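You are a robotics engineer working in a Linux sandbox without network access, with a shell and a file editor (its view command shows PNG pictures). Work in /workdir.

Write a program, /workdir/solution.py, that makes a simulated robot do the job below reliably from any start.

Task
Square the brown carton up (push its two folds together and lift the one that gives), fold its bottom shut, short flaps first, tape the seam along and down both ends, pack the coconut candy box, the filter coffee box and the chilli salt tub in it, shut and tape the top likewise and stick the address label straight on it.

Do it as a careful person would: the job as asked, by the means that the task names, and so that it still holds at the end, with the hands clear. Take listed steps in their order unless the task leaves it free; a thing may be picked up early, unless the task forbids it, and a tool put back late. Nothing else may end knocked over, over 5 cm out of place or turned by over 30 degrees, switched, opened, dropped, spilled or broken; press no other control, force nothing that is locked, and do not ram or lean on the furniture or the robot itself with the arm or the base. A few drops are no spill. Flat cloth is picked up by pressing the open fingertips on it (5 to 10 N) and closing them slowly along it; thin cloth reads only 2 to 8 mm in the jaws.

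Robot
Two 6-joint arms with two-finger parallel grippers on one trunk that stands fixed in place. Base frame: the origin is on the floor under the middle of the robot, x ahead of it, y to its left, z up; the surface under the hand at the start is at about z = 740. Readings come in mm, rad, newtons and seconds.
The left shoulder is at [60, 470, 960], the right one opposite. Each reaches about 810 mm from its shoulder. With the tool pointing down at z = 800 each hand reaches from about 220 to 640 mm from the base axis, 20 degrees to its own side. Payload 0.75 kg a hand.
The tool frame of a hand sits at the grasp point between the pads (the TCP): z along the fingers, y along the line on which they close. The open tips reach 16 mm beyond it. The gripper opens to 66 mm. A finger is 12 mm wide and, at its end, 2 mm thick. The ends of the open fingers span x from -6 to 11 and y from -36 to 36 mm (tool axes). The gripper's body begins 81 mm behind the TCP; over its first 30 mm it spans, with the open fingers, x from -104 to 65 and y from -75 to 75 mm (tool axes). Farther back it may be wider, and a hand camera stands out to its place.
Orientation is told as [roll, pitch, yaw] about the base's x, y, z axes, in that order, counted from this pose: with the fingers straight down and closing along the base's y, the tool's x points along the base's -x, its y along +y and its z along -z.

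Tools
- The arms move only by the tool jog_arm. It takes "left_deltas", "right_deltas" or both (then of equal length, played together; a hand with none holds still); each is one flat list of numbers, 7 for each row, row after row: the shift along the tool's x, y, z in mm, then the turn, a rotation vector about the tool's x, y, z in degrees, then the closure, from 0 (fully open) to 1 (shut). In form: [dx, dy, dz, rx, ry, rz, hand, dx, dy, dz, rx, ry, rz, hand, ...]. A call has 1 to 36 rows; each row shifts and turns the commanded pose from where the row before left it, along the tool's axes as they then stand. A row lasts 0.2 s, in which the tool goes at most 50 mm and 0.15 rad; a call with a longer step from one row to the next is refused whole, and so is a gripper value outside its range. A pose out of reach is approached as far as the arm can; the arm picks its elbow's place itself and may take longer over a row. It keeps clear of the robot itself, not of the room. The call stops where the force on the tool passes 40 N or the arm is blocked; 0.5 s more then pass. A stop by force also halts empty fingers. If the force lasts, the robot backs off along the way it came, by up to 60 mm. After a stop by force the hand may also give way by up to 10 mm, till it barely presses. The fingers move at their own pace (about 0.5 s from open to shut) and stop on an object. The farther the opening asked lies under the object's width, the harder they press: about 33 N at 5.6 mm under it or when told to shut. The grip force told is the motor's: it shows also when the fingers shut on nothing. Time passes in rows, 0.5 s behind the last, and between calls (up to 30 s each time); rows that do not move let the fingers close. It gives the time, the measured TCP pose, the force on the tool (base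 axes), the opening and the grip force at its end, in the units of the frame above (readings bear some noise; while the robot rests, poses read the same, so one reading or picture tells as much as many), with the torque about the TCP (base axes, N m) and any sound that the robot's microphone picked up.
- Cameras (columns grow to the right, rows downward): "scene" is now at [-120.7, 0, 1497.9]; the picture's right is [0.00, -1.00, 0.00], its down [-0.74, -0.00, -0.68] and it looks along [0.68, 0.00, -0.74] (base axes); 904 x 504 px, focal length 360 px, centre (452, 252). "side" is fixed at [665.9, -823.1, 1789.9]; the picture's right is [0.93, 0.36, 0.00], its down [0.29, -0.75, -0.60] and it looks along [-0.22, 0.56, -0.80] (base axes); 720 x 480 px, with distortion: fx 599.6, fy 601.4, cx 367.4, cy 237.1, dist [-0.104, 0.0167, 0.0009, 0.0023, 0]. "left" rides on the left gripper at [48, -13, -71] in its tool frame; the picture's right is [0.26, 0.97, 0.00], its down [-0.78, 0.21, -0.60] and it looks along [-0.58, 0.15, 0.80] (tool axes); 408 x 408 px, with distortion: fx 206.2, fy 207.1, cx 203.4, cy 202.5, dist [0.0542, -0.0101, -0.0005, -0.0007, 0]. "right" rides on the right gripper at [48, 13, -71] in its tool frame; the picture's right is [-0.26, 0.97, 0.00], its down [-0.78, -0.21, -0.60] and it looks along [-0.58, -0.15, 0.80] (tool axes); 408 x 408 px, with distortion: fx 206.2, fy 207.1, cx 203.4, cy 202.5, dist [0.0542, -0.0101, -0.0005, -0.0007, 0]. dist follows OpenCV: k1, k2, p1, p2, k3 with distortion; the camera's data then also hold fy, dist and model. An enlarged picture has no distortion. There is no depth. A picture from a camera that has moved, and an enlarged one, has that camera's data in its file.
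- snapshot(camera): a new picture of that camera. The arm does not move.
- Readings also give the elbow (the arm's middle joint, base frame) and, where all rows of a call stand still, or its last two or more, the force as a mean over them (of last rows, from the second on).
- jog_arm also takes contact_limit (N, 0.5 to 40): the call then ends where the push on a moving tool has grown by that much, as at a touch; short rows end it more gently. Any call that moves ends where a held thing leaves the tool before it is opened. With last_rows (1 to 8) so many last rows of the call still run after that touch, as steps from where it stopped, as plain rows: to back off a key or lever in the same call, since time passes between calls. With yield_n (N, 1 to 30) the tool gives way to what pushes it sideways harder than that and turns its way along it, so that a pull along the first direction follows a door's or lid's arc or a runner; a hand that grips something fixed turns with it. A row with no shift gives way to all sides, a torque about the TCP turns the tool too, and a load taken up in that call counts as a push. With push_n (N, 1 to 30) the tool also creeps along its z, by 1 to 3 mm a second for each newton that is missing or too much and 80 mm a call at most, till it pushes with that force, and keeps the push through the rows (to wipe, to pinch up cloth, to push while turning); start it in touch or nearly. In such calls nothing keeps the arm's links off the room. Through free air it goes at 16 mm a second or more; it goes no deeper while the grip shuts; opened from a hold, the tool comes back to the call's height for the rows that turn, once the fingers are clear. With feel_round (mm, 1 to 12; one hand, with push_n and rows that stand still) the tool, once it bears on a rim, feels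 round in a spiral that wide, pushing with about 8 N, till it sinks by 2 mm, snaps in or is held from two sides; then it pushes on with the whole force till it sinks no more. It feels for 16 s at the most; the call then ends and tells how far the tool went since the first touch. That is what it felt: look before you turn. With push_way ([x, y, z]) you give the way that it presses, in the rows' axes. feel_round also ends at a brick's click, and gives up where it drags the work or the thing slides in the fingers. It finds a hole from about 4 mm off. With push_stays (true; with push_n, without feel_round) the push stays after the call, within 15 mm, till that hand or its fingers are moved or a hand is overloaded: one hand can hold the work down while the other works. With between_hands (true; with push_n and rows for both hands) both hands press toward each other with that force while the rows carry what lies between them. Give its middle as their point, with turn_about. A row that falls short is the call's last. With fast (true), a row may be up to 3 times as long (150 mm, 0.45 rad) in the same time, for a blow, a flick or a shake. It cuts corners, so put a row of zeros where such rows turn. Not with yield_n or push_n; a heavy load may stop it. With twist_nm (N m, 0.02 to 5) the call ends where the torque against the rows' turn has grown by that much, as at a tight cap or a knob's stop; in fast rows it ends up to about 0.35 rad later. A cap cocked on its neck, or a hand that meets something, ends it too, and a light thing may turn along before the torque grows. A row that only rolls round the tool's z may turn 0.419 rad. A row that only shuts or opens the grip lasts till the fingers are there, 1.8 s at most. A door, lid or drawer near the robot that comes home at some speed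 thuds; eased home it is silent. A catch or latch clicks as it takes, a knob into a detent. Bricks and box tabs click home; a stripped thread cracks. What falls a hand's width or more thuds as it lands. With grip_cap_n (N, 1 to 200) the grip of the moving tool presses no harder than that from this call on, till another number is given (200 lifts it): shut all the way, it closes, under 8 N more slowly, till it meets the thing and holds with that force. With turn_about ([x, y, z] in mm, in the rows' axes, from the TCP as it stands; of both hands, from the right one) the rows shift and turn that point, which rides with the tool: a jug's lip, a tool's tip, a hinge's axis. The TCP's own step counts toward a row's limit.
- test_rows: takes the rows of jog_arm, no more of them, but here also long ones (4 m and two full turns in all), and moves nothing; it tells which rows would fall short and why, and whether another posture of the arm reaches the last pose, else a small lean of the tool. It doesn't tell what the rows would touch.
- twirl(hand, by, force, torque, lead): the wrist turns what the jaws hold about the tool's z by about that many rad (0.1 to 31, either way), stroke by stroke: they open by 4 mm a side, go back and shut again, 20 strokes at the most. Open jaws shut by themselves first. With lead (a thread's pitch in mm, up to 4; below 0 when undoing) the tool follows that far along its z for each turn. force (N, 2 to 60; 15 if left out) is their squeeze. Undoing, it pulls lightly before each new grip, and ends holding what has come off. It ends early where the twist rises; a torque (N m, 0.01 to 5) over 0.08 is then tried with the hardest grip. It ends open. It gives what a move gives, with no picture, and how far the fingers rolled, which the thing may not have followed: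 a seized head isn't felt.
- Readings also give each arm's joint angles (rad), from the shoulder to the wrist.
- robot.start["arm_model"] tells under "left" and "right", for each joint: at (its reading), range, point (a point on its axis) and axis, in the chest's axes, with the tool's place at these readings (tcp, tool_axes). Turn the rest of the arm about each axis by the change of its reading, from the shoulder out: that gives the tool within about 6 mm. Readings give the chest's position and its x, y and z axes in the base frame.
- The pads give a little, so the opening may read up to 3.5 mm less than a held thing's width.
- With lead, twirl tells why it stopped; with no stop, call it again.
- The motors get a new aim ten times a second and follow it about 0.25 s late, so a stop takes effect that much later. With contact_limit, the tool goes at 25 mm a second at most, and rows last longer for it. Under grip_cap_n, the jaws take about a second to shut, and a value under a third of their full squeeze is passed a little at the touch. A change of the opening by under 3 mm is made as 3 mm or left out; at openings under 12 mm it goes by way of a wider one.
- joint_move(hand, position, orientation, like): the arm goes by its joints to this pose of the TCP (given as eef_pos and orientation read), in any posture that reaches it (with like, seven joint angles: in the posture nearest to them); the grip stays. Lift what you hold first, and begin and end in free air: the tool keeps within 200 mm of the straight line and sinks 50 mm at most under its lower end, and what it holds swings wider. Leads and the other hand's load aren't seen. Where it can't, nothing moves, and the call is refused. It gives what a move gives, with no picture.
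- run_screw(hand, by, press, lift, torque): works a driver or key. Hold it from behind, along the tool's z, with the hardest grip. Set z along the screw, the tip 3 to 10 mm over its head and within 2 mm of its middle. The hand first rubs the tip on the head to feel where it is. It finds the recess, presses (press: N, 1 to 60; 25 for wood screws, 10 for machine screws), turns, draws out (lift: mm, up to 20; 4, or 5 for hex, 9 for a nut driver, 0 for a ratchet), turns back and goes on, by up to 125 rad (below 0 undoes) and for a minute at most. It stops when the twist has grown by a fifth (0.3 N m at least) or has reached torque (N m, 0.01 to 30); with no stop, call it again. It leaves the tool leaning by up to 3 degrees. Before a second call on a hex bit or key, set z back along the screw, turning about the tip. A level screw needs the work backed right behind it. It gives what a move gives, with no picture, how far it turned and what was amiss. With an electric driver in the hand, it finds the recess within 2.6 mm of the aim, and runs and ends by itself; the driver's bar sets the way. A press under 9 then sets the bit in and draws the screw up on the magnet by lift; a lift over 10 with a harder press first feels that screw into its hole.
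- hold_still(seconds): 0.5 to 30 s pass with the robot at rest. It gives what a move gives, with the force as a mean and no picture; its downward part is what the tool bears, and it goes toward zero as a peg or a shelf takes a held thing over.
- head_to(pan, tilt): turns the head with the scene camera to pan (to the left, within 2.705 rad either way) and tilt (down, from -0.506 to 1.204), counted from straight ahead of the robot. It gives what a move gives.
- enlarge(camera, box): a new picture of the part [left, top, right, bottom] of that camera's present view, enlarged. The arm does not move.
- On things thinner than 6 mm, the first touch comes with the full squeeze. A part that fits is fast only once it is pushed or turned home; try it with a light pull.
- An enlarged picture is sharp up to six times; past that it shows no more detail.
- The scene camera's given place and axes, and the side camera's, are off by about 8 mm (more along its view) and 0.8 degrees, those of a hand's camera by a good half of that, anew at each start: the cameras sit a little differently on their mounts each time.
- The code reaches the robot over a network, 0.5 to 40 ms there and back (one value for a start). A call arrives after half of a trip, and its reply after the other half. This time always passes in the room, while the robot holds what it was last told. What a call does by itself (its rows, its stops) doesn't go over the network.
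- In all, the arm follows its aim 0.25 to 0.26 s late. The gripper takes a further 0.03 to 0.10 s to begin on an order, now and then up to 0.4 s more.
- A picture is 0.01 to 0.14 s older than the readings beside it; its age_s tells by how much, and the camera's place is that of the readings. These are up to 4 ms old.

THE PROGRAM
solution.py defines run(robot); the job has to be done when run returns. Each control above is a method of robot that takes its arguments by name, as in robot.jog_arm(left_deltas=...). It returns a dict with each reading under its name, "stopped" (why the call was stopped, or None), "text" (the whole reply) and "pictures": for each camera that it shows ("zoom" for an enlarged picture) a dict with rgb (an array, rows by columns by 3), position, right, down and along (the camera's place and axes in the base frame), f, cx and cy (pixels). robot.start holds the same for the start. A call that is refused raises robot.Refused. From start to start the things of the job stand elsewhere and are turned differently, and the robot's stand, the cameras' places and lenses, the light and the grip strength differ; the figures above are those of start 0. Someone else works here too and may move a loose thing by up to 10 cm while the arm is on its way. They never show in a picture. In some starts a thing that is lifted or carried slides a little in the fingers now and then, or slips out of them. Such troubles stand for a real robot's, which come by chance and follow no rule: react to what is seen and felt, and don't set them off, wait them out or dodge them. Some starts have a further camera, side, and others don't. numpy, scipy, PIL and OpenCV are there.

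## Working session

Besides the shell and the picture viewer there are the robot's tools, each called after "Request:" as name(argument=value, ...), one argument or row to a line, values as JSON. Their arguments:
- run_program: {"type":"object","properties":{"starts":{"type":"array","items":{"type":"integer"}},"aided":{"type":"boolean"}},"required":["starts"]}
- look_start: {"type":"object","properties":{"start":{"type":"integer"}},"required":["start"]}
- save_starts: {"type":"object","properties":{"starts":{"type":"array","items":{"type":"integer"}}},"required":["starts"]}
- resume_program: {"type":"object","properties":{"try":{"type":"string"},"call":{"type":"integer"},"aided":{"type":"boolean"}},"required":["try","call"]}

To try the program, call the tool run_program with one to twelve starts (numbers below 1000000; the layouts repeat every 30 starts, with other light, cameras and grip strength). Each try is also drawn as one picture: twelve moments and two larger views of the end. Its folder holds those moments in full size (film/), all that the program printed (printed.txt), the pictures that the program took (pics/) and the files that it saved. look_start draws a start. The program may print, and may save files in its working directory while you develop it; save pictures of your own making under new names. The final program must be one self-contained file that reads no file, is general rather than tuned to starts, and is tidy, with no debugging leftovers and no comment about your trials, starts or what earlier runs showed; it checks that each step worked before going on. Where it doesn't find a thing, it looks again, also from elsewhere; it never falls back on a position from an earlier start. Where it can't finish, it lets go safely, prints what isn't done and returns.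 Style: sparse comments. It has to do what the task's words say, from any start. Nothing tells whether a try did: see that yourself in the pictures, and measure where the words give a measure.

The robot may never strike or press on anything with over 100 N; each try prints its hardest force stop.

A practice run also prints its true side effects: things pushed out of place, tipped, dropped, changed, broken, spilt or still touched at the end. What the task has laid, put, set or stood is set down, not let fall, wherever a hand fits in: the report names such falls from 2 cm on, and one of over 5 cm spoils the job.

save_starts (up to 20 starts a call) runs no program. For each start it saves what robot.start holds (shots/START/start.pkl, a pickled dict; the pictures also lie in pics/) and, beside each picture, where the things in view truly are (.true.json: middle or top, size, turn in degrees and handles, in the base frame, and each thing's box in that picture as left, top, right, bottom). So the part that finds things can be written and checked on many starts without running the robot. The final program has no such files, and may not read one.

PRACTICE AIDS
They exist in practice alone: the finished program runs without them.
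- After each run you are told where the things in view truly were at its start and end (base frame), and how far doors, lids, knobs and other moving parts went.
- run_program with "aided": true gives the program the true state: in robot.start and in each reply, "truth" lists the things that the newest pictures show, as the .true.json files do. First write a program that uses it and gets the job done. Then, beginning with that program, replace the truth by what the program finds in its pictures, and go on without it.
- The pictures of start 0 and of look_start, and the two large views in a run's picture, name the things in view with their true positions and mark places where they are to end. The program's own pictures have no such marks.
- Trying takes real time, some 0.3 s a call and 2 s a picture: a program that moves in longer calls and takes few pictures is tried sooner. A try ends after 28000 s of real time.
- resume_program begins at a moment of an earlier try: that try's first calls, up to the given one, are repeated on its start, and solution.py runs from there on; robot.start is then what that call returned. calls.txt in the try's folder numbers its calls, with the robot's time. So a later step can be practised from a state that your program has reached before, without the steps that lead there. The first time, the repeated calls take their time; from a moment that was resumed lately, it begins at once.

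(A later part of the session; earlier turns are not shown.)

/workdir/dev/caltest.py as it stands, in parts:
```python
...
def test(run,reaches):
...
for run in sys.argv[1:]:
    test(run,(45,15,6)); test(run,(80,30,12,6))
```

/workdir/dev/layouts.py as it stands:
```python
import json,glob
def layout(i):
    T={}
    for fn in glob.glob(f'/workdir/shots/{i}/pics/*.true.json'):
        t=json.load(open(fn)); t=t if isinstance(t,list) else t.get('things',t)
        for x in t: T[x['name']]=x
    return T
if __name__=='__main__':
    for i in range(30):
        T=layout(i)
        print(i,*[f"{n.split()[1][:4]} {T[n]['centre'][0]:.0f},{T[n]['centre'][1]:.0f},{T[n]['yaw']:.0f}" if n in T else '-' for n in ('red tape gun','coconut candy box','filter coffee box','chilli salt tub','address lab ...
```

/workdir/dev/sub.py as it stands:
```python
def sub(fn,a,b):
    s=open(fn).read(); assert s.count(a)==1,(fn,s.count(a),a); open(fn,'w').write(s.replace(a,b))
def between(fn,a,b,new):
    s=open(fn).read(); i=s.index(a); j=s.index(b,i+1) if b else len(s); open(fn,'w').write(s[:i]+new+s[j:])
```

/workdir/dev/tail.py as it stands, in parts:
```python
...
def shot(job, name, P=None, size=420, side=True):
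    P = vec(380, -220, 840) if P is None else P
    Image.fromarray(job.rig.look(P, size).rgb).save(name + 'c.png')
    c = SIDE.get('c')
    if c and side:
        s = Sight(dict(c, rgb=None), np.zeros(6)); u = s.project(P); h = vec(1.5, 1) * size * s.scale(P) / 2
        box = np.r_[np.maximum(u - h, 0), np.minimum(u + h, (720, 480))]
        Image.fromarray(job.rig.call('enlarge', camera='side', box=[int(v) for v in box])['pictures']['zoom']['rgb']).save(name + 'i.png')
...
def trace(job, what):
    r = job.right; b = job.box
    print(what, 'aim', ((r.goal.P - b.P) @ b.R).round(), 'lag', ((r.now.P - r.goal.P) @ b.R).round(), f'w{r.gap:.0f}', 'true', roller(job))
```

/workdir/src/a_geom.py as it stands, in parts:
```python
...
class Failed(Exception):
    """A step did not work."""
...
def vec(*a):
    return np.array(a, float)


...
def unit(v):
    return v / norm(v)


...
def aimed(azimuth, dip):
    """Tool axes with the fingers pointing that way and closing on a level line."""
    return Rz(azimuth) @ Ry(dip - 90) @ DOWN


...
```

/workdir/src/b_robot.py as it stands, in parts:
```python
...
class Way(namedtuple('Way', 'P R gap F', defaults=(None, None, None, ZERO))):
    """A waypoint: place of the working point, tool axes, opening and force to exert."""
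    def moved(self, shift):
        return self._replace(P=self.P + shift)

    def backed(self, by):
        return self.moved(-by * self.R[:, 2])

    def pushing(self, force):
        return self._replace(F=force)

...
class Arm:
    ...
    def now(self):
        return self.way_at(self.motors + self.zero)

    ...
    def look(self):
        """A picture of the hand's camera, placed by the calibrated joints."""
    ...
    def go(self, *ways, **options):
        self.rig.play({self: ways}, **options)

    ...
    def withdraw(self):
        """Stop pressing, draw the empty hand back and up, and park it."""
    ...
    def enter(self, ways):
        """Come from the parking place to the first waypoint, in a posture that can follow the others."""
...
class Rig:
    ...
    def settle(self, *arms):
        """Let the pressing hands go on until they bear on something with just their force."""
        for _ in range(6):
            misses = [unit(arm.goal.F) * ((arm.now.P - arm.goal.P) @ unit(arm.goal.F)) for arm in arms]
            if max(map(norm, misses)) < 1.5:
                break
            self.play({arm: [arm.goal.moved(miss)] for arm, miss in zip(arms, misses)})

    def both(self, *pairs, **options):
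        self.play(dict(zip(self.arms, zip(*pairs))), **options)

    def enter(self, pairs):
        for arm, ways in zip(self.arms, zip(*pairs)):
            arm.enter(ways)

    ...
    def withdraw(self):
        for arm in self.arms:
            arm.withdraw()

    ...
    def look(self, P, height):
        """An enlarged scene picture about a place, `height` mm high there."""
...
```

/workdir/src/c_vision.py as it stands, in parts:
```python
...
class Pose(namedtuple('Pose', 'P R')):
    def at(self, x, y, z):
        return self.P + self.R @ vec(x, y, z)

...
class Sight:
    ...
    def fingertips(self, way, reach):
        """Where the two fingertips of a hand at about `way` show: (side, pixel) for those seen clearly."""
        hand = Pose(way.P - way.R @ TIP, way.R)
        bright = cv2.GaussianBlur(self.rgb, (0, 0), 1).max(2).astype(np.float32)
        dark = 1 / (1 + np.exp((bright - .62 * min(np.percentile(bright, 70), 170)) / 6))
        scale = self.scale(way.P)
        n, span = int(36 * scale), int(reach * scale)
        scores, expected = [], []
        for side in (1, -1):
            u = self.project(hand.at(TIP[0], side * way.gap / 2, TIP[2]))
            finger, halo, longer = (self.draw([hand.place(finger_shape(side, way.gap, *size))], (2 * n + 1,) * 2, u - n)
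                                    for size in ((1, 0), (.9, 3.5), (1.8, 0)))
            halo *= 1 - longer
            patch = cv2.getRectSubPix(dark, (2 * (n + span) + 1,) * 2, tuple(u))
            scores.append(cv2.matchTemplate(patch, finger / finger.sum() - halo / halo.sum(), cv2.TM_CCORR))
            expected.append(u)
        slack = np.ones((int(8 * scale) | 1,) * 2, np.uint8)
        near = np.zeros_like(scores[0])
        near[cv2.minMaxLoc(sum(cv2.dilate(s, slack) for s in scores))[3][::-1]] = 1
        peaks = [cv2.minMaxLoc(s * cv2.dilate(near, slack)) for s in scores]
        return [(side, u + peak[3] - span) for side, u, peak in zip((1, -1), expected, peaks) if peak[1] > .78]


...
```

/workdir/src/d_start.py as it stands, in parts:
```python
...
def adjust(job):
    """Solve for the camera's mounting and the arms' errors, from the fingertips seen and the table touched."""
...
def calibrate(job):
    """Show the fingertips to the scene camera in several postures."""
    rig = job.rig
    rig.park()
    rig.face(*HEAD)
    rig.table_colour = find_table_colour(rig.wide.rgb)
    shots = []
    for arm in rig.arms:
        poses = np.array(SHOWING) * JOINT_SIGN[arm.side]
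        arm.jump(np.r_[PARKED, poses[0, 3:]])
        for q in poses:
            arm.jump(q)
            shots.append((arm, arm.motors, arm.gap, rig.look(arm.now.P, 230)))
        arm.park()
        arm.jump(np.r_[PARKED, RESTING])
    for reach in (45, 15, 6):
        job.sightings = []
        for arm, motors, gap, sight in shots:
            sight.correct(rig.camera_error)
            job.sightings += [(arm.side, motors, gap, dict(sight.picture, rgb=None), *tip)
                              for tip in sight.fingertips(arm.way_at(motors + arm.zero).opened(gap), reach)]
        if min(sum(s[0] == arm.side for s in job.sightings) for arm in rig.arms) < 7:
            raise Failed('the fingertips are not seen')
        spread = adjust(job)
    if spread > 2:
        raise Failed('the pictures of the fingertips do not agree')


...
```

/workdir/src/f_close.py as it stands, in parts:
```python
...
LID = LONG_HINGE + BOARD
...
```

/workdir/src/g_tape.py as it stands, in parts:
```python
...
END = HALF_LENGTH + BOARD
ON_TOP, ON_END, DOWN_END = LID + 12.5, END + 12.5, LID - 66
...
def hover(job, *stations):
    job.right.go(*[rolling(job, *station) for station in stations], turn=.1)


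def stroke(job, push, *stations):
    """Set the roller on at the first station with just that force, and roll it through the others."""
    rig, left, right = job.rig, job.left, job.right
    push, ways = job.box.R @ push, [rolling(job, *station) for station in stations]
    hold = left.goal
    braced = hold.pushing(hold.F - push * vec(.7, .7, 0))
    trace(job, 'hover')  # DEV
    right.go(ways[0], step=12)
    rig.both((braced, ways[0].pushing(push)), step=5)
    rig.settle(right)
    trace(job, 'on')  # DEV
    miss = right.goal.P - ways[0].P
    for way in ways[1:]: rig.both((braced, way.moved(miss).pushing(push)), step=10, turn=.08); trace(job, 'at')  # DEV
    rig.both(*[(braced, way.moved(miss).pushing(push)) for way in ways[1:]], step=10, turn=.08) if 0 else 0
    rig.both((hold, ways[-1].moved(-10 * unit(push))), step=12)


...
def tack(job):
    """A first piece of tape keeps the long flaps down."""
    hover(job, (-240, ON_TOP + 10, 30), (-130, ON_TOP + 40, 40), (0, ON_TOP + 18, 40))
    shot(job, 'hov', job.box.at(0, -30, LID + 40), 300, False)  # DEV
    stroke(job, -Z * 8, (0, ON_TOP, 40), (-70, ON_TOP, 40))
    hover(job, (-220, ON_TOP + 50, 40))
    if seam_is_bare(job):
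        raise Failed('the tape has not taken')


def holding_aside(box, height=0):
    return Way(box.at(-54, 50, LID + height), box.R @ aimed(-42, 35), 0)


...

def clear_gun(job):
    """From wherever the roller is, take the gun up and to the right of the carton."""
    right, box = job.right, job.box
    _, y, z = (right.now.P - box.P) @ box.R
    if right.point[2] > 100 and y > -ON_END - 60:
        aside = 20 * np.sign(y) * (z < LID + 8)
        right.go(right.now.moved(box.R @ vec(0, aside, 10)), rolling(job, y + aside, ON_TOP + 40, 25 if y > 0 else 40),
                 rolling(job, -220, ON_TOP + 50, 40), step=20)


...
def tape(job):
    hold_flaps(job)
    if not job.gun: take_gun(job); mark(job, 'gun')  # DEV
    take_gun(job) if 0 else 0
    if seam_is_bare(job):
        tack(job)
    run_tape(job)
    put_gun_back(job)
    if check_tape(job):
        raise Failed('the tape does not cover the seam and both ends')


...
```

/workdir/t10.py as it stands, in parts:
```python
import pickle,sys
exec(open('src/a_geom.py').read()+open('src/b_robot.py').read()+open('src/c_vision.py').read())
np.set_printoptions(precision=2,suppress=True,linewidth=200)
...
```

View /workdir/v/a.png

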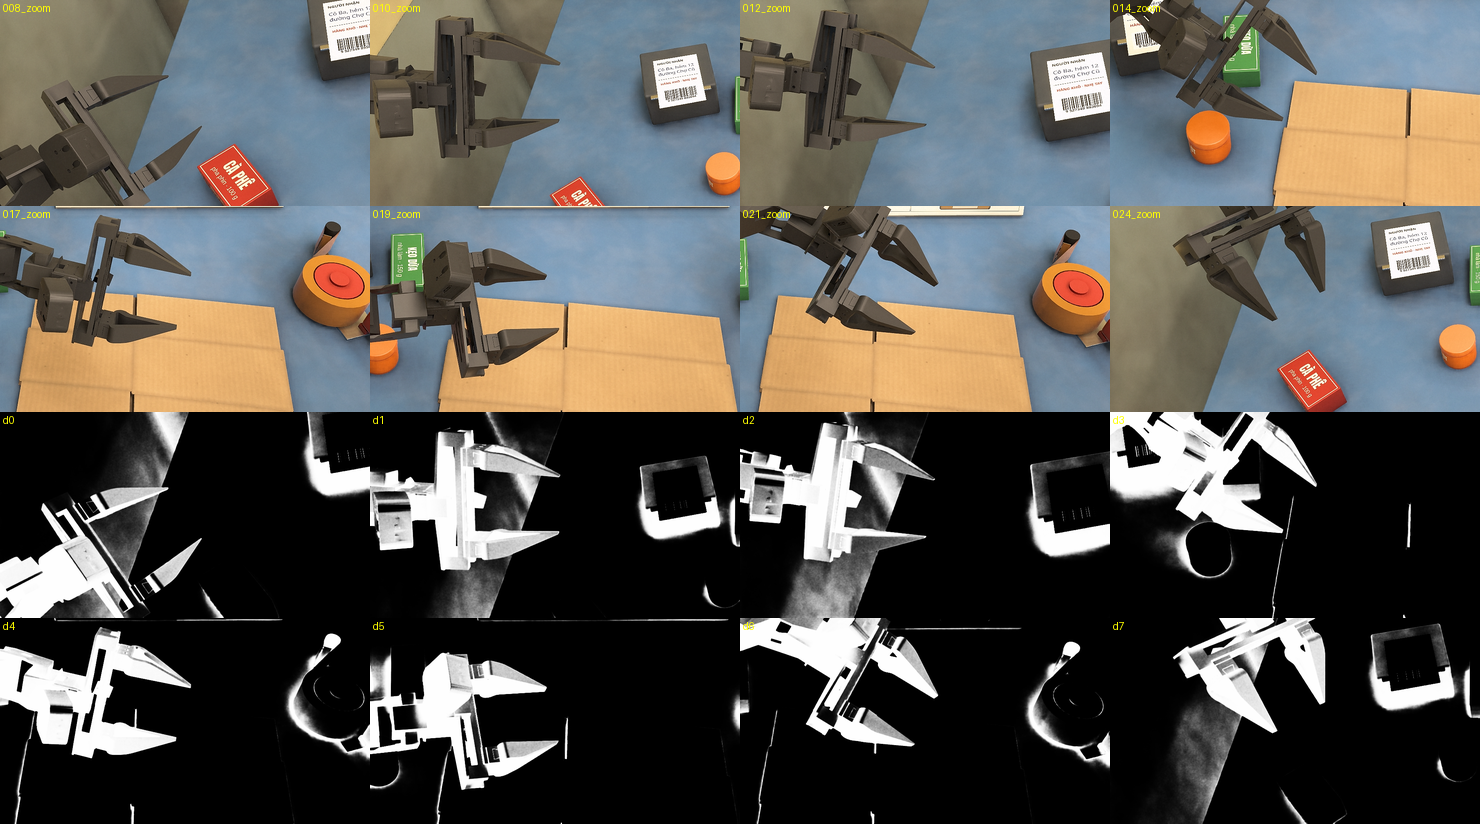

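```bash
cd /workdir; cat > /tmp/p.py <<'E'
import sys; sys.path.insert(0,'dev')
from sub import *
sub('src/c_vision.py',"""        dark = 1 / (1 + np.exp((bright - .62 * min(np.percentile(bright, 70), 170)) / 6))
""","""        levels = vec(.5, .62, .74, .86) * min(np.percentile(bright, 70), 170)
""")
sub('src/c_vision.py',"""            patch = cv2.getRectSubPix(dark, (2 * (n + span) + 1,) * 2, tuple(u))
            scores.append(cv2.matchTemplate(patch, finger / finger.sum() - halo / halo.sum(), cv2.TM_CCORR))
""","""            patch = cv2.getRectSubPix(bright, (2 * (n + span) + 1,) * 2, tuple(u))
            darks = [1 / (1 + np.exp((patch - float(level)) / 6)) for level in levels]
            scores.append(np.max([cv2.matchTemplate(dark, finger / finger.sum() - halo / halo.sum(), cv2.TM_CCORR) for dark in darks], 0))
""")
sub('src/d_start.py',"""        if min(sum(s[0] == arm.side for s in job.sightings) for arm in rig.arms) < 7:
            raise Failed('the fingertips are not seen')
        spread = adjust(job)
    if spread > 2:
        raise Failed('the pictures of the fingertips do not agree')
""","""        spread = adjust(job) if job.sightings else 9
    if spread > 2 or min(sum(s[0] == arm.side for s in job.sightings) for arm in rig.arms) < 7:
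        raise Failed('the fingertips are not seen clearly')
""")
sub('src/d_start.py',"rig.look(arm.now.P, 230)","rig.look(arm.now.P, 280)")
sub('src/d_start.py',"for reach in (45, 15, 6):","for reach in (70, 20, 6):")
sub('dev/caltest.py',"test(run,(45,15,6)); test(run,(80,30,12,6))","test(run,(70,20,6))")
sub('src/g_tape.py',"""    right.go(ways[0], step=12)
    rig.both((braced, ways[0].pushing(push)), step=5)
""","""    right.go(ways[0].moved(-14 * unit(push)), step=12)
    rig.both((braced, right.goal.pushing(push)), step=5)
""")
sub('src/b_robot.py',"""        for _ in range(6):
            misses = [unit""","""        for _ in range(8):
            misses = [unit""")
sub('src/g_tape.py',"""    shot(job, 'hov', job.box.at(0, -30, LID + 40), 300, False)  # DEV
""","")
between('src/g_tape.py','def holding_aside(','def clear_gun','''def holding(box, x, height=0):
    return Way(box.at(x, 50, LID + height), box.R @ aimed(-42, 35), 0)


def hold_down(job, x):
    """The left fingertips press on the top, x from the seam."""
    left, box = job.left, job.box
    left.go(Way(left.goal.P), Way(left.goal.P + Z * 10), holding(box, x, 20), step=20)
    left.go(holding(box, x, 4), holding(box, x, 4).pushing(-Z * 20), step=10)
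    job.rig.settle(left)


def run_tape(job):
    """Up the left end, along the seam and down the right end, where the blade cuts."""
    left, box = job.left, job.box
    left.withdraw()
    left.enter([holding(box, -54, 30).backed(60), holding(box, -54), holding(box, 0)])
    hold_down(job, -54)
    hover(job, (-110, ON_TOP + 45, 38), (ON_END + 22, ON_TOP + 25, 25), (ON_END + 18, LID - 20, 12), (ON_END + 12, DOWN_END, 3))
    stroke(job, -Y * 6, (ON_END - 10, DOWN_END, 3), (ON_END - 10, LID - 20, 5), (ON_END - 10, LID + 8, 8))
    hover(job, (ON_END + 5, ON_TOP + 20, 15), (60, ON_TOP + 18, 25))
    stroke(job, -Z * 8, (60, ON_TOP, 25), (88, ON_TOP, 25), (0, ON_TOP, 27), (-80, ON_TOP, 30), (-END - 25, ON_TOP, 30))
    hover(job, (-ON_END - 40, ON_TOP + 5, 45), (-ON_END - 25, LID - 30, 64))
    hold_down(job, 0)
    stroke(job, Y * 7, (-ON_END - 4, LID - 30, 64), (-ON_END - 4, LID, 64), (-ON_END - 4, LID - 30, 64), (-ON_END - 4, DOWN_END, 64), (-ON_END - 4, DOWN_END, 42))
    hover(job, (-ON_END - 120, DOWN_END + 30, 30))
    trace(job, 'off')  # DEV
    left.withdraw()


''')
E
python3 /tmp/p.py; time python3 dev/caltest.py 076_start24 076_start27 076_start19 075_start0 071_start127 071_start114 071_start11 071_start26; python3 dev/dry.py 0 5 11 | cut -c1-400; ./mk3.sh dev/l6.py; cat dev/l6.py
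```

```text
076_start24 [16, 7] 0.8 [16, 11] 0.9 [16, 12] 1.1 [ 4. -3.  1.] [-0.  -0.4  0.4 -0.3 -1.4 -1.8] [-2.3 -0.1 -0.6  6.  -0.3 -3.9]
076_start27 [15, 14] 0.9 [15, 14] 0.9 [15, 14] 0.8 [-1. -1. -7.] [-0.7 -0.2 -0.3  0.3 -0.1  0. ] [ 0.4 -0.6  0.2  0.1  0.7 -0.4]
076_start19 [15, 11] 0.8 [15, 13] 1.0 [15, 13] 0.9 [-3. -0. -8.] [ 0.7 -0.2 -0.  -2.4  0.7 -0.9] [-0.4 -0.2 -0.2  2.2 -0.2 -1.8]
075_start0 [13, 13] 0.8 [16, 14] 0.9 [16, 14] 0.8 [ 2. -8. -9.] [-0.  -0.4 -0.  -4.  -3.6 -0.7] [ 0.8 -0.9  0.9 -2.9 -1.3 -3.3]
071_start127 [15, 15] 1.1 [15, 15] 0.9 [15, 15] 1.0 [ 3. -4. 11.] [-0.3 -0.2  0.   0.6 -1.3 -2.1] [-0.2 -0.3  0.1  1.9 -0.9 -2.1]
071_start114 [16, 9] 0.8 [16, 11] 0.8 [16, 11] 0.9 [  5.  -8. -11.] [ 0.  -0.3  0.3 -0.3 -1.4 -1.1] [-2.1  0.2 -0.3  5.9 -0.1 -4.8]
071_start11 [12, 15] 0.9 [14, 15] 0.8 [14, 15] 0.9 [-2. -2. -2.] [ 0.  -0.4  0.1 -2.4 -2.3 -0.9] [ 0.1 -0.1  0.2 -0.9  0.7  0.3]
071_start26 [14, 13] 0.9 [15, 13] 0.8 [15, 13] 1.1 [-5. -4. -9.] [ 0.4 -0.1 -0.2 -1.8  0.6 -6.7] [-0.  -0.5  0.4  0.6 -0.9 -2.9]
LAST = 6
real	0m39.606s
user	0m39.210s
sys	0m0.568s
Traceback (most recent call last):
  File "/workdir/dev/dry.py", line 116, in <module>
    print(i,*dry(i),W.plan,sep=' | ',flush=True)
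             ~~~^^^
  File "/workdir/dev/dry.py", line 103, in dry
    try: step(job)
         ~~~~^^^^^
  File "<string>", line 1499, in tape
  File "<string>", line 1435, in tack
  File "<string>", line 1399, in hover
  File "<string>", line 1395, in rolling
AttributeError: 'NoneType' object has no attribute 'R'
```

```bash
cd /workdir; sed -i 's/take_gun(job) if 0 else 0/take_gun(job)  # FINAL/; s/step=10, turn=.08) if 0 else 0/step=10, turn=.08)  # FINAL/' src/g_tape.py
cat > mk3.sh <<'E'
#!/bin/bash
# dev build: ./mk3.sh [extra files]   (lines ending '# FINAL' are left out)
cat src/[a-z]_*.py dev/tail.py "$@" | sed 's/^.*# FINAL$//' > solution.py
python3 -c "import solution"
E
cat > mkfinal.sh <<'E'
#!/bin/bash
# final build: drops '# DEV' lines
cat src/[a-z]_*.py | grep -v '# DEV$' | sed 's/  # FINAL$//' > solution.py
python3 -c "import solution"
E
chmod +x mkfinal.sh
python3 dev/dry.py 0 5 11 | cut -c1-400; ./mk3.sh dev/l6.py
```

```text
0 | ['lgreen', 'rgreen', 'lcard', 'rcard', 'lred', 'rred']
5 | 1square_up.square.l-things=3 | ['lgreen', 'rgreen', 'lcard', 'rcard', 'rred']
11 | FAIL 4tape ['tape', 'run_tape'] the right arm cannot reach [413. -94. 905.] | ['lgreen', 'rgreen', 'lcard', 'rcard', 'lred', 'rred']
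```

Request:
run_program(
  starts=[24,19,18,3],
  aided=true,
)

```text
start 24: the program ran to its end; ended at 445 s after 363 calls; force stops 0; side effects: none; picture: runs/082_start24/film.png
truly, at the start (base frame, mm): brown carton middle [436.0, -91.0, 742.0], turned -89.0 degrees; coconut candy box middle [429.0, 98.0, 757.0], turned 16.0 degrees; brown carton inside top [391.0, -92.0, 823.0], turned -89.0 degrees; filter coffee box middle [434.0, 245.0, 760.0], turned -141.0 degrees; chilli salt tub middle [316.0, 316.0, 763.0], turned 62.0 degrees; address label middle [587.0, 222.0, 815.0], turned -111.0 degrees; brown carton left bottom flap middle [348.0, -63.0, 748.0], turned to 0.0 degrees (shut 90.0, open 0.0); brown carton front bottom flap middle [344.0, -93.0, 742.0], turned to 0.0 degrees (shut 90.0, open 0.0); brown carton left wall middle [435.0, -61.0, 748.0], turned to 2.0 degrees (shut 90.0, open 0.0); brown carton back bottom flap middle [347.0, -253.0, 751.0], turned to 0.0 degrees (shut 90.0, open 0.0); brown carton back wall middle [439.0, -251.0, 751.0], turned to 178.0 degrees (shut 90.0, open 0.0); brown carton left top flap middle [523.0, -59.0, 748.0], turned to 0.0 degrees (shut 90.0, open 0.0); brown carton right bottom flap middle [352.0, -283.0, 745.0], turned to -0.0 degrees (shut 90.0, open 0.0); brown carton front top flap middle [527.0, -90.0, 742.0], turned to 0.0 degrees (shut 90.0, open 0.0); label feeder middle [611.0, 213.0, 777.0], turned -111.0 degrees; brown carton right wall middle [439.0, -281.0, 745.0], turned to 2.0 degrees (shut 90.0, open 0.0)
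truly, at the end (base frame, mm): brown carton middle [441.0, -219.0, 792.0], turned -88.0 degrees; coconut candy box middle [429.0, 98.0, 757.0], turned 16.0 degrees; brown carton inside top [359.0, -222.0, 748.0], turned -88.0 degrees; filter coffee box middle [434.0, 245.0, 760.0], turned -141.0 degrees; chilli salt tub middle [316.0, 316.0, 763.0], turned 62.0 degrees; address label middle [587.0, 222.0, 815.0], turned -111.0 degrees; brown carton left top flap middle [355.0, -109.0, 880.0], turned to -0.0 degrees (shut 90.0, open 0.0); brown carton right top flap middle [363.0, -332.0, 880.0], turned to 0.2 degrees (shut 90.0, open 0.0); brown carton left wall middle [355.0, -109.0, 792.0], turned to 91.4 degrees (shut 90.0, open 0.0); brown carton right wall middle [363.0, -332.0, 792.0], turned to 91.4 degrees (shut 90.0, open 0.0); brown carton left bottom flap middle [355.0, -149.0, 746.0], turned to 90.0 degrees (shut 90.0, open 0.0); brown carton right bottom flap middle [363.0, -291.0, 746.0], turned to 90.0 degrees (shut 90.0, open 0.0); brown carton front top flap middle [441.0, -219.0, 884.0], turned to 0.1 degrees (shut 90.0, open 0.0); red tape gun middle [485.0, -537.0, 769.0], turned 9.0 degrees; brown carton back top flap middle [278.0, -221.0, 884.0], turned to 0.8 degrees (shut 90.0, open 0.0); brown carton back wall middle [277.0, -221.0, 792.0], turned to 88.6 degrees (shut 90.0, open 0.0)
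truly, parts that move: brown carton left bottom flap turns from 90 (shut) to 0 (open) degrees: 0 at the start, 0 to 105.7 on the way, 90 at the end; brown carton front bottom flap turns from 90 (shut) to 0 (open) degrees: 0 at the start, 0 to 90.3 on the way, 90.3 at the end; brown carton left wall turns from 90 (shut) to 0 (open) degrees: 2 at the start, 2 to 135 on the way, 91.4 at the end; brown carton back bottom flap turns from 90 (shut) to 0 (open) degrees: 0 at the start, 0 to 90.8 on the way, 90.1 at the end; brown carton back wall turns from 90 (shut) to 0 (open) degrees: 178 at the start, 45 to 178 on the way, 88.6 at the end; brown carton left top flap turns from 90 (shut) to 0 (open) degrees: 0 at the start, 0 to 0 on the way, -0 at the end; brown carton right bottom flap turns from 90 (shut) to 0 (open) degrees: -0 at the start, -0 to 156.1 on the way, 90 at the end; brown carton front top flap turns from 90 (shut) to 0 (open) degrees: 0 at the start, -0.9 to 1.7 on the way, 0.1 at the end

start 19: the program ran to its end; ended at 437 s after 361 calls; force stops 0; side effects: none; picture: runs/082_start19/film.png
truly, at the start (base frame, mm): brown carton middle [357.0, -113.0, 742.0], turned -100.0 degrees; coconut candy box middle [553.0, 45.0, 757.0], turned -179.0 degrees; brown carton inside top [313.0, -106.0, 823.0], turned -100.0 degrees; filter coffee box middle [340.0, 293.0, 760.0], turned -140.0 degrees; chilli salt tub middle [398.0, 83.0, 763.0], turned -168.0 degrees; address label middle [559.0, 162.0, 815.0], turned -78.0 degrees; brown carton left wall middle [362.0, -83.0, 748.0], turned to 2.0 degrees (shut 90.0, open 0.0); brown carton left bottom flap middle [276.0, -69.0, 748.0], turned to 0.0 degrees (shut 90.0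, open 0.0); brown carton front bottom flap middle [267.0, -98.0, 742.0], turned to 0.0 degrees (shut 90.0, open 0.0); brown carton left top flap middle [448.0, -98.0, 748.0], turned to 0.0 degrees (shut 90.0, open 0.0); brown carton front top flap middle [447.0, -128.0, 742.0], turned to 0.0 degrees (shut 90.0, open 0.0); brown carton back wall middle [330.0, -271.0, 751.0], turned to 178.0 degrees (shut 90.0, open 0.0); brown carton back bottom flap middle [240.0, -255.0, 751.0], turned to 0.0 degrees (shut 90.0, open 0.0); brown carton back top flap middle [420.0, -286.0, 751.0], turned to 0.0 degrees (shut 90.0, open 0.0); label feeder middle [585.0, 167.0, 777.0], turned -78.0 degrees
truly, at the end (base frame, mm): brown carton middle [447.0, -221.0, 792.0], turned -90.0 degrees; coconut candy box middle [553.0, 45.0, 757.0], turned -179.0 degrees; brown carton inside top [365.0, -221.0, 748.0], turned -90.0 degrees; filter coffee box middle [340.0, 293.0, 760.0], turned -140.0 degrees; chilli salt tub middle [398.0, 86.0, 763.0], turned -168.0 degrees; address label middle [559.0, 162.0, 815.0], turned -78.0 degrees; brown carton right top flap middle [365.0, -332.0, 880.0], turned to 0.0 degrees (shut 90.0, open 0.0); brown carton left top flap middle [364.0, -108.0, 880.0], turned to -0.0 degrees (shut 90.0, open 0.0); brown carton right wall middle [365.0, -332.0, 792.0], turned to 90.7 degrees (shut 90.0, open 0.0); brown carton left wall middle [364.0, -108.0, 792.0], turned to 90.7 degrees (shut 90.0, open 0.0); red tape gun middle [426.0, -509.0, 769.0], turned 12.0 degrees; brown carton right bottom flap middle [365.0, -291.0, 747.0], turned to 91.2 degrees (shut 90.0, open 0.0); brown carton left bottom flap middle [364.0, -149.0, 746.0], turned to 90.0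 degrees (shut 90.0, open 0.0); brown carton front top flap middle [446.0, -221.0, 884.0], turned to 0.0 degrees (shut 90.0, open 0.0); brown carton back top flap middle [284.0, -219.0, 884.0], turned to 1.0 degrees (shut 90.0, open 0.0); brown carton back wall middle [283.0, -219.0, 792.0], turned to 89.3 degrees (shut 90.0, open 0.0)
truly, parts that move: brown carton left wall turns from 90 (shut) to 0 (open) degrees: 2 at the start, 2 to 135 on the way, 90.7 at the end; brown carton left bottom flap turns from 90 (shut) to 0 (open) degrees: 0 at the start, 0 to 104.9 on the way, 90 at the end; brown carton front bottom flap turns from 90 (shut) to 0 (open) degrees: 0 at the start, 0 to 90.3 on the way, 90.3 at the end; brown carton left top flap turns from 90 (shut) to 0 (open) degrees: 0 at the start, 0 to 0 on the way, -0 at the end; brown carton front top flap turns from 90 (shut) to 0 (open) degrees: 0 at the start, -1.4 to 1.5 on the way, 0 at the end; brown carton back wall turns from 90 (shut) to 0 (open) degrees: 178 at the start, 45 to 178 on the way, 89.3 at the end; brown carton back bottom flap turns from 90 (shut) to 0 (open) degrees: 0 at the start, 0 to 90.7 on the way, 90.3 at the end; brown carton back top flap turns from 90 (shut) to 0 (open) degrees: 0 at the start, -0.5 to 2.8 on the way, 1 at the end

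start 18: the program ran to its end; ended at 418 s after 342 calls; force stops 0; side effects: none; picture: runs/082_start18/film.png
truly, at the start (base frame, mm): brown carton middle [450.0, -20.0, 742.0], turned -90.0 degrees; coconut candy box middle [326.0, 271.0, 757.0], turned -58.0 degrees; brown carton inside top [405.0, -20.0, 823.0], turned -90.0 degrees; filter coffee box middle [436.0, 320.0, 760.0], turned 79.0 degrees; chilli salt tub middle [445.0, 226.0, 763.0], turned -90.0 degrees; address label middle [555.0, 260.0, 815.0], turned -90.0 degrees; brown carton left bottom flap middle [363.0, 10.0, 748.0], turned to 0.0 degrees (shut 90.0, open 0.0); brown carton front bottom flap middle [359.0, -20.0, 742.0], turned to 0.0 degrees (shut 90.0, open 0.0); brown carton left wall middle [450.0, 10.0, 748.0], turned to 2.0 degrees (shut 90.0, open 0.0); brown carton back bottom flap middle [359.0, -180.0, 751.0], turned to 0.0 degrees (shut 90.0, open 0.0); label feeder middle [581.0, 260.0, 777.0], turned -90.0 degrees; brown carton back wall middle [450.0, -180.0, 751.0], turned to 178.0 degrees (shut 90.0, open 0.0); brown carton right bottom flap middle [363.0, -210.0, 745.0], turned to -0.0 degrees (shut 90.0, open 0.0); brown carton left top flap middle [537.0, 10.0, 748.0], turned to 0.0 degrees (shut 90.0, open 0.0); brown carton front top flap middle [541.0, -20.0, 742.0], turned to 0.0 degrees (shut 90.0, open 0.0); brown carton right wall middle [450.0, -210.0, 745.0], turned to 2.0 degrees (shut 90.0, open 0.0)
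truly, at the end (base frame, mm): brown carton middle [442.0, -221.0, 792.0], turned -88.0 degrees; coconut candy box middle [326.0, 271.0, 757.0], turned -58.0 degrees; brown carton inside top [360.0, -223.0, 748.0], turned -88.0 degrees; filter coffee box middle [436.0, 320.0, 760.0], turned 79.0 degrees; chilli salt tub middle [445.0, 226.0, 763.0], turned -90.0 degrees; address label middle [555.0, 260.0, 815.0], turned -90.0 degrees; brown carton left top flap middle [356.0, -109.0, 880.0], turned to -0.0 degrees (shut 90.0, open 0.0); brown carton right top flap middle [363.0, -333.0, 880.0], turned to 0.0 degrees (shut 90.0, open 0.0); brown carton left wall middle [356.0, -109.0, 792.0], turned to 91.6 degrees (shut 90.0, open 0.0); brown carton right wall middle [363.0, -333.0, 792.0], turned to 91.6 degrees (shut 90.0, open 0.0); red tape gun middle [478.0, -439.0, 769.0], turned 11.0 degrees; brown carton left bottom flap middle [356.0, -150.0, 746.0], turned to 90.0 degrees (shut 90.0, open 0.0); brown carton right bottom flap middle [363.0, -292.0, 746.0], turned to 90.0 degrees (shut 90.0, open 0.0); brown carton front top flap middle [442.0, -221.0, 884.0], turned to 0.0 degrees (shut 90.0, open 0.0); brown carton back top flap middle [279.0, -221.0, 884.0], turned to 0.8 degrees (shut 90.0, open 0.0); brown carton back wall middle [278.0, -221.0, 792.0], turned to 88.4 degrees (shut 90.0, open 0.0)
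truly, parts that move: brown carton left bottom flap turns from 90 (shut) to 0 (open) degrees: 0 at the start, 0 to 107.2 on the way, 90 at the end; brown carton front bottom flap turns from 90 (shut) to 0 (open) degrees: 0 at the start, 0 to 90.3 on the way, 90.3 at the end; brown carton left wall turns from 90 (shut) to 0 (open) degrees: 2 at the start, 2 to 135 on the way, 91.6 at the end; brown carton back bottom flap turns from 90 (shut) to 0 (open) degrees: 0 at the start, 0 to 90.8 on the way, 90.3 at the end; brown carton back wall turns from 90 (shut) to 0 (open) degrees: 178 at the start, 45 to 178 on the way, 88.4 at the end; brown carton right bottom flap turns from 90 (shut) to 0 (open) degrees: -0 at the start, -0 to 159 on the way, 90 at the end; brown carton left top flap turns from 90 (shut) to 0 (open) degrees: 0 at the start, 0 to 0 on the way, -0 at the end; brown carton front top flap turns from 90 (shut) to 0 (open) degrees: 0 at the start, -2 to 1.1 on the way, 0 at the end

start 3: the program ran to its end; ended at 573 s after 469 calls; force stops 0; side effects: none; picture: runs/082_start3/film.png
truly, at the start (base frame, mm): brown carton middle [445.0, -114.0, 742.0], turned -63.0 degrees; coconut candy box middle [481.0, 100.0, 757.0], turned 166.0 degrees; brown carton inside top [405.0, -134.0, 823.0], turned -63.0 degrees; filter coffee box middle [428.0, 319.0, 760.0], turned -73.0 degrees; chilli salt tub middle [354.0, 140.0, 763.0], turned -51.0 degrees; address label middle [552.0, 235.0, 815.0], turned -103.0 degrees; brown carton left bottom flap middle [354.0, -126.0, 748.0], turned to 0.0 degrees (shut 90.0, open 0.0); brown carton front bottom flap middle [364.0, -155.0, 742.0], turned to 0.0 degrees (shut 90.0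, open 0.0); brown carton left wall middle [432.0, -87.0, 748.0], turned to 2.0 degrees (shut 90.0, open 0.0); brown carton back bottom flap middle [436.0, -298.0, 751.0], turned to 0.0 degrees (shut 90.0, open 0.0); brown carton left top flap middle [510.0, -48.0, 748.0], turned to 0.0 degrees (shut 90.0, open 0.0); label feeder middle [577.0, 229.0, 777.0], turned -103.0 degrees; brown carton front top flap middle [527.0, -73.0, 742.0], turned to 0.0 degrees (shut 90.0, open 0.0); brown carton back wall middle [517.0, -257.0, 751.0], turned to 178.0 degrees (shut 90.0, open 0.0); brown carton right bottom flap middle [453.0, -323.0, 745.0], turned to -0.0 degrees (shut 90.0, open 0.0); brown carton right wall middle [531.0, -284.0, 745.0], turned to 2.0 degrees (shut 90.0, open 0.0)
truly, at the end (base frame, mm): brown carton middle [445.0, -224.0, 792.0], turned -89.0 degrees; coconut candy box middle [481.0, 100.0, 757.0], turned 166.0 degrees; brown carton inside top [363.0, -226.0, 748.0], turned -89.0 degrees; filter coffee box middle [428.0, 319.0, 760.0], turned -73.0 degrees; chilli salt tub middle [354.0, 140.0, 763.0], turned -51.0 degrees; address label middle [552.0, 235.0, 815.0], turned -103.0 degrees; brown carton left top flap middle [360.0, -111.0, 880.0], turned to -0.0 degrees (shut 90.0, open 0.0); brown carton right top flap middle [366.0, -334.0, 880.0], turned to 0.0 degrees (shut 90.0, open 0.0); brown carton left wall middle [360.0, -111.0, 792.0], turned to 92.2 degrees (shut 90.0, open 0.0); brown carton right wall middle [366.0, -334.0, 792.0], turned to 92.2 degrees (shut 90.0, open 0.0); brown carton left bottom flap middle [359.0, -152.0, 746.0], turned to 90.0 degrees (shut 90.0, open 0.0); brown carton right bottom flap middle [366.0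, -294.0, 746.0], turned to 90.1 degrees (shut 90.0, open 0.0); brown carton back top flap middle [282.0, -222.0, 884.0], turned to 0.9 degrees (shut 90.0, open 0.0); brown carton front top flap middle [445.0, -224.0, 884.0], turned to -0.1 degrees (shut 90.0, open 0.0); red tape gun middle [532.0, -448.0, 769.0], turned 2.0 degrees; brown carton back wall middle [281.0, -222.0, 792.0], turned to 87.8 degrees (shut 90.0, open 0.0)
truly, parts that move: brown carton left bottom flap turns from 90 (shut) to 0 (open) degrees: 0 at the start, 0 to 106.3 on the way, 90 at the end; brown carton front bottom flap turns from 90 (shut) to 0 (open) degrees: 0 at the start, 0 to 90.4 on the way, 90.3 at the end; brown carton left wall turns from 90 (shut) to 0 (open) degrees: 2 at the start, 2 to 135 on the way, 92.2 at the end; brown carton back bottom flap turns from 90 (shut) to 0 (open) degrees: 0 at the start, 0 to 90.7 on the way, 90.2 at the end; brown carton left top flap turns from 90 (shut) to 0 (open) degrees: 0 at the start, 0 to 0 on the way, -0 at the end; brown carton front top flap turns from 90 (shut) to 0 (open) degrees: 0 at the start, -2.5 to 1.8 on the way, -0.1 at the end; brown carton back wall turns from 90 (shut) to 0 (open) degrees: 178 at the start, 45 to 178 on the way, 87.8 at the end; brown carton right bottom flap turns from 90 (shut) to 0 (open) degrees: -0 at the start, -0 to 159.7 on the way, 90.1 at the end
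Trouble standing it bottom up: joint_move was refused: it found no way there; nothing moved.
Trouble taping the bottom: the tape does not cover the seam and both ends.
```

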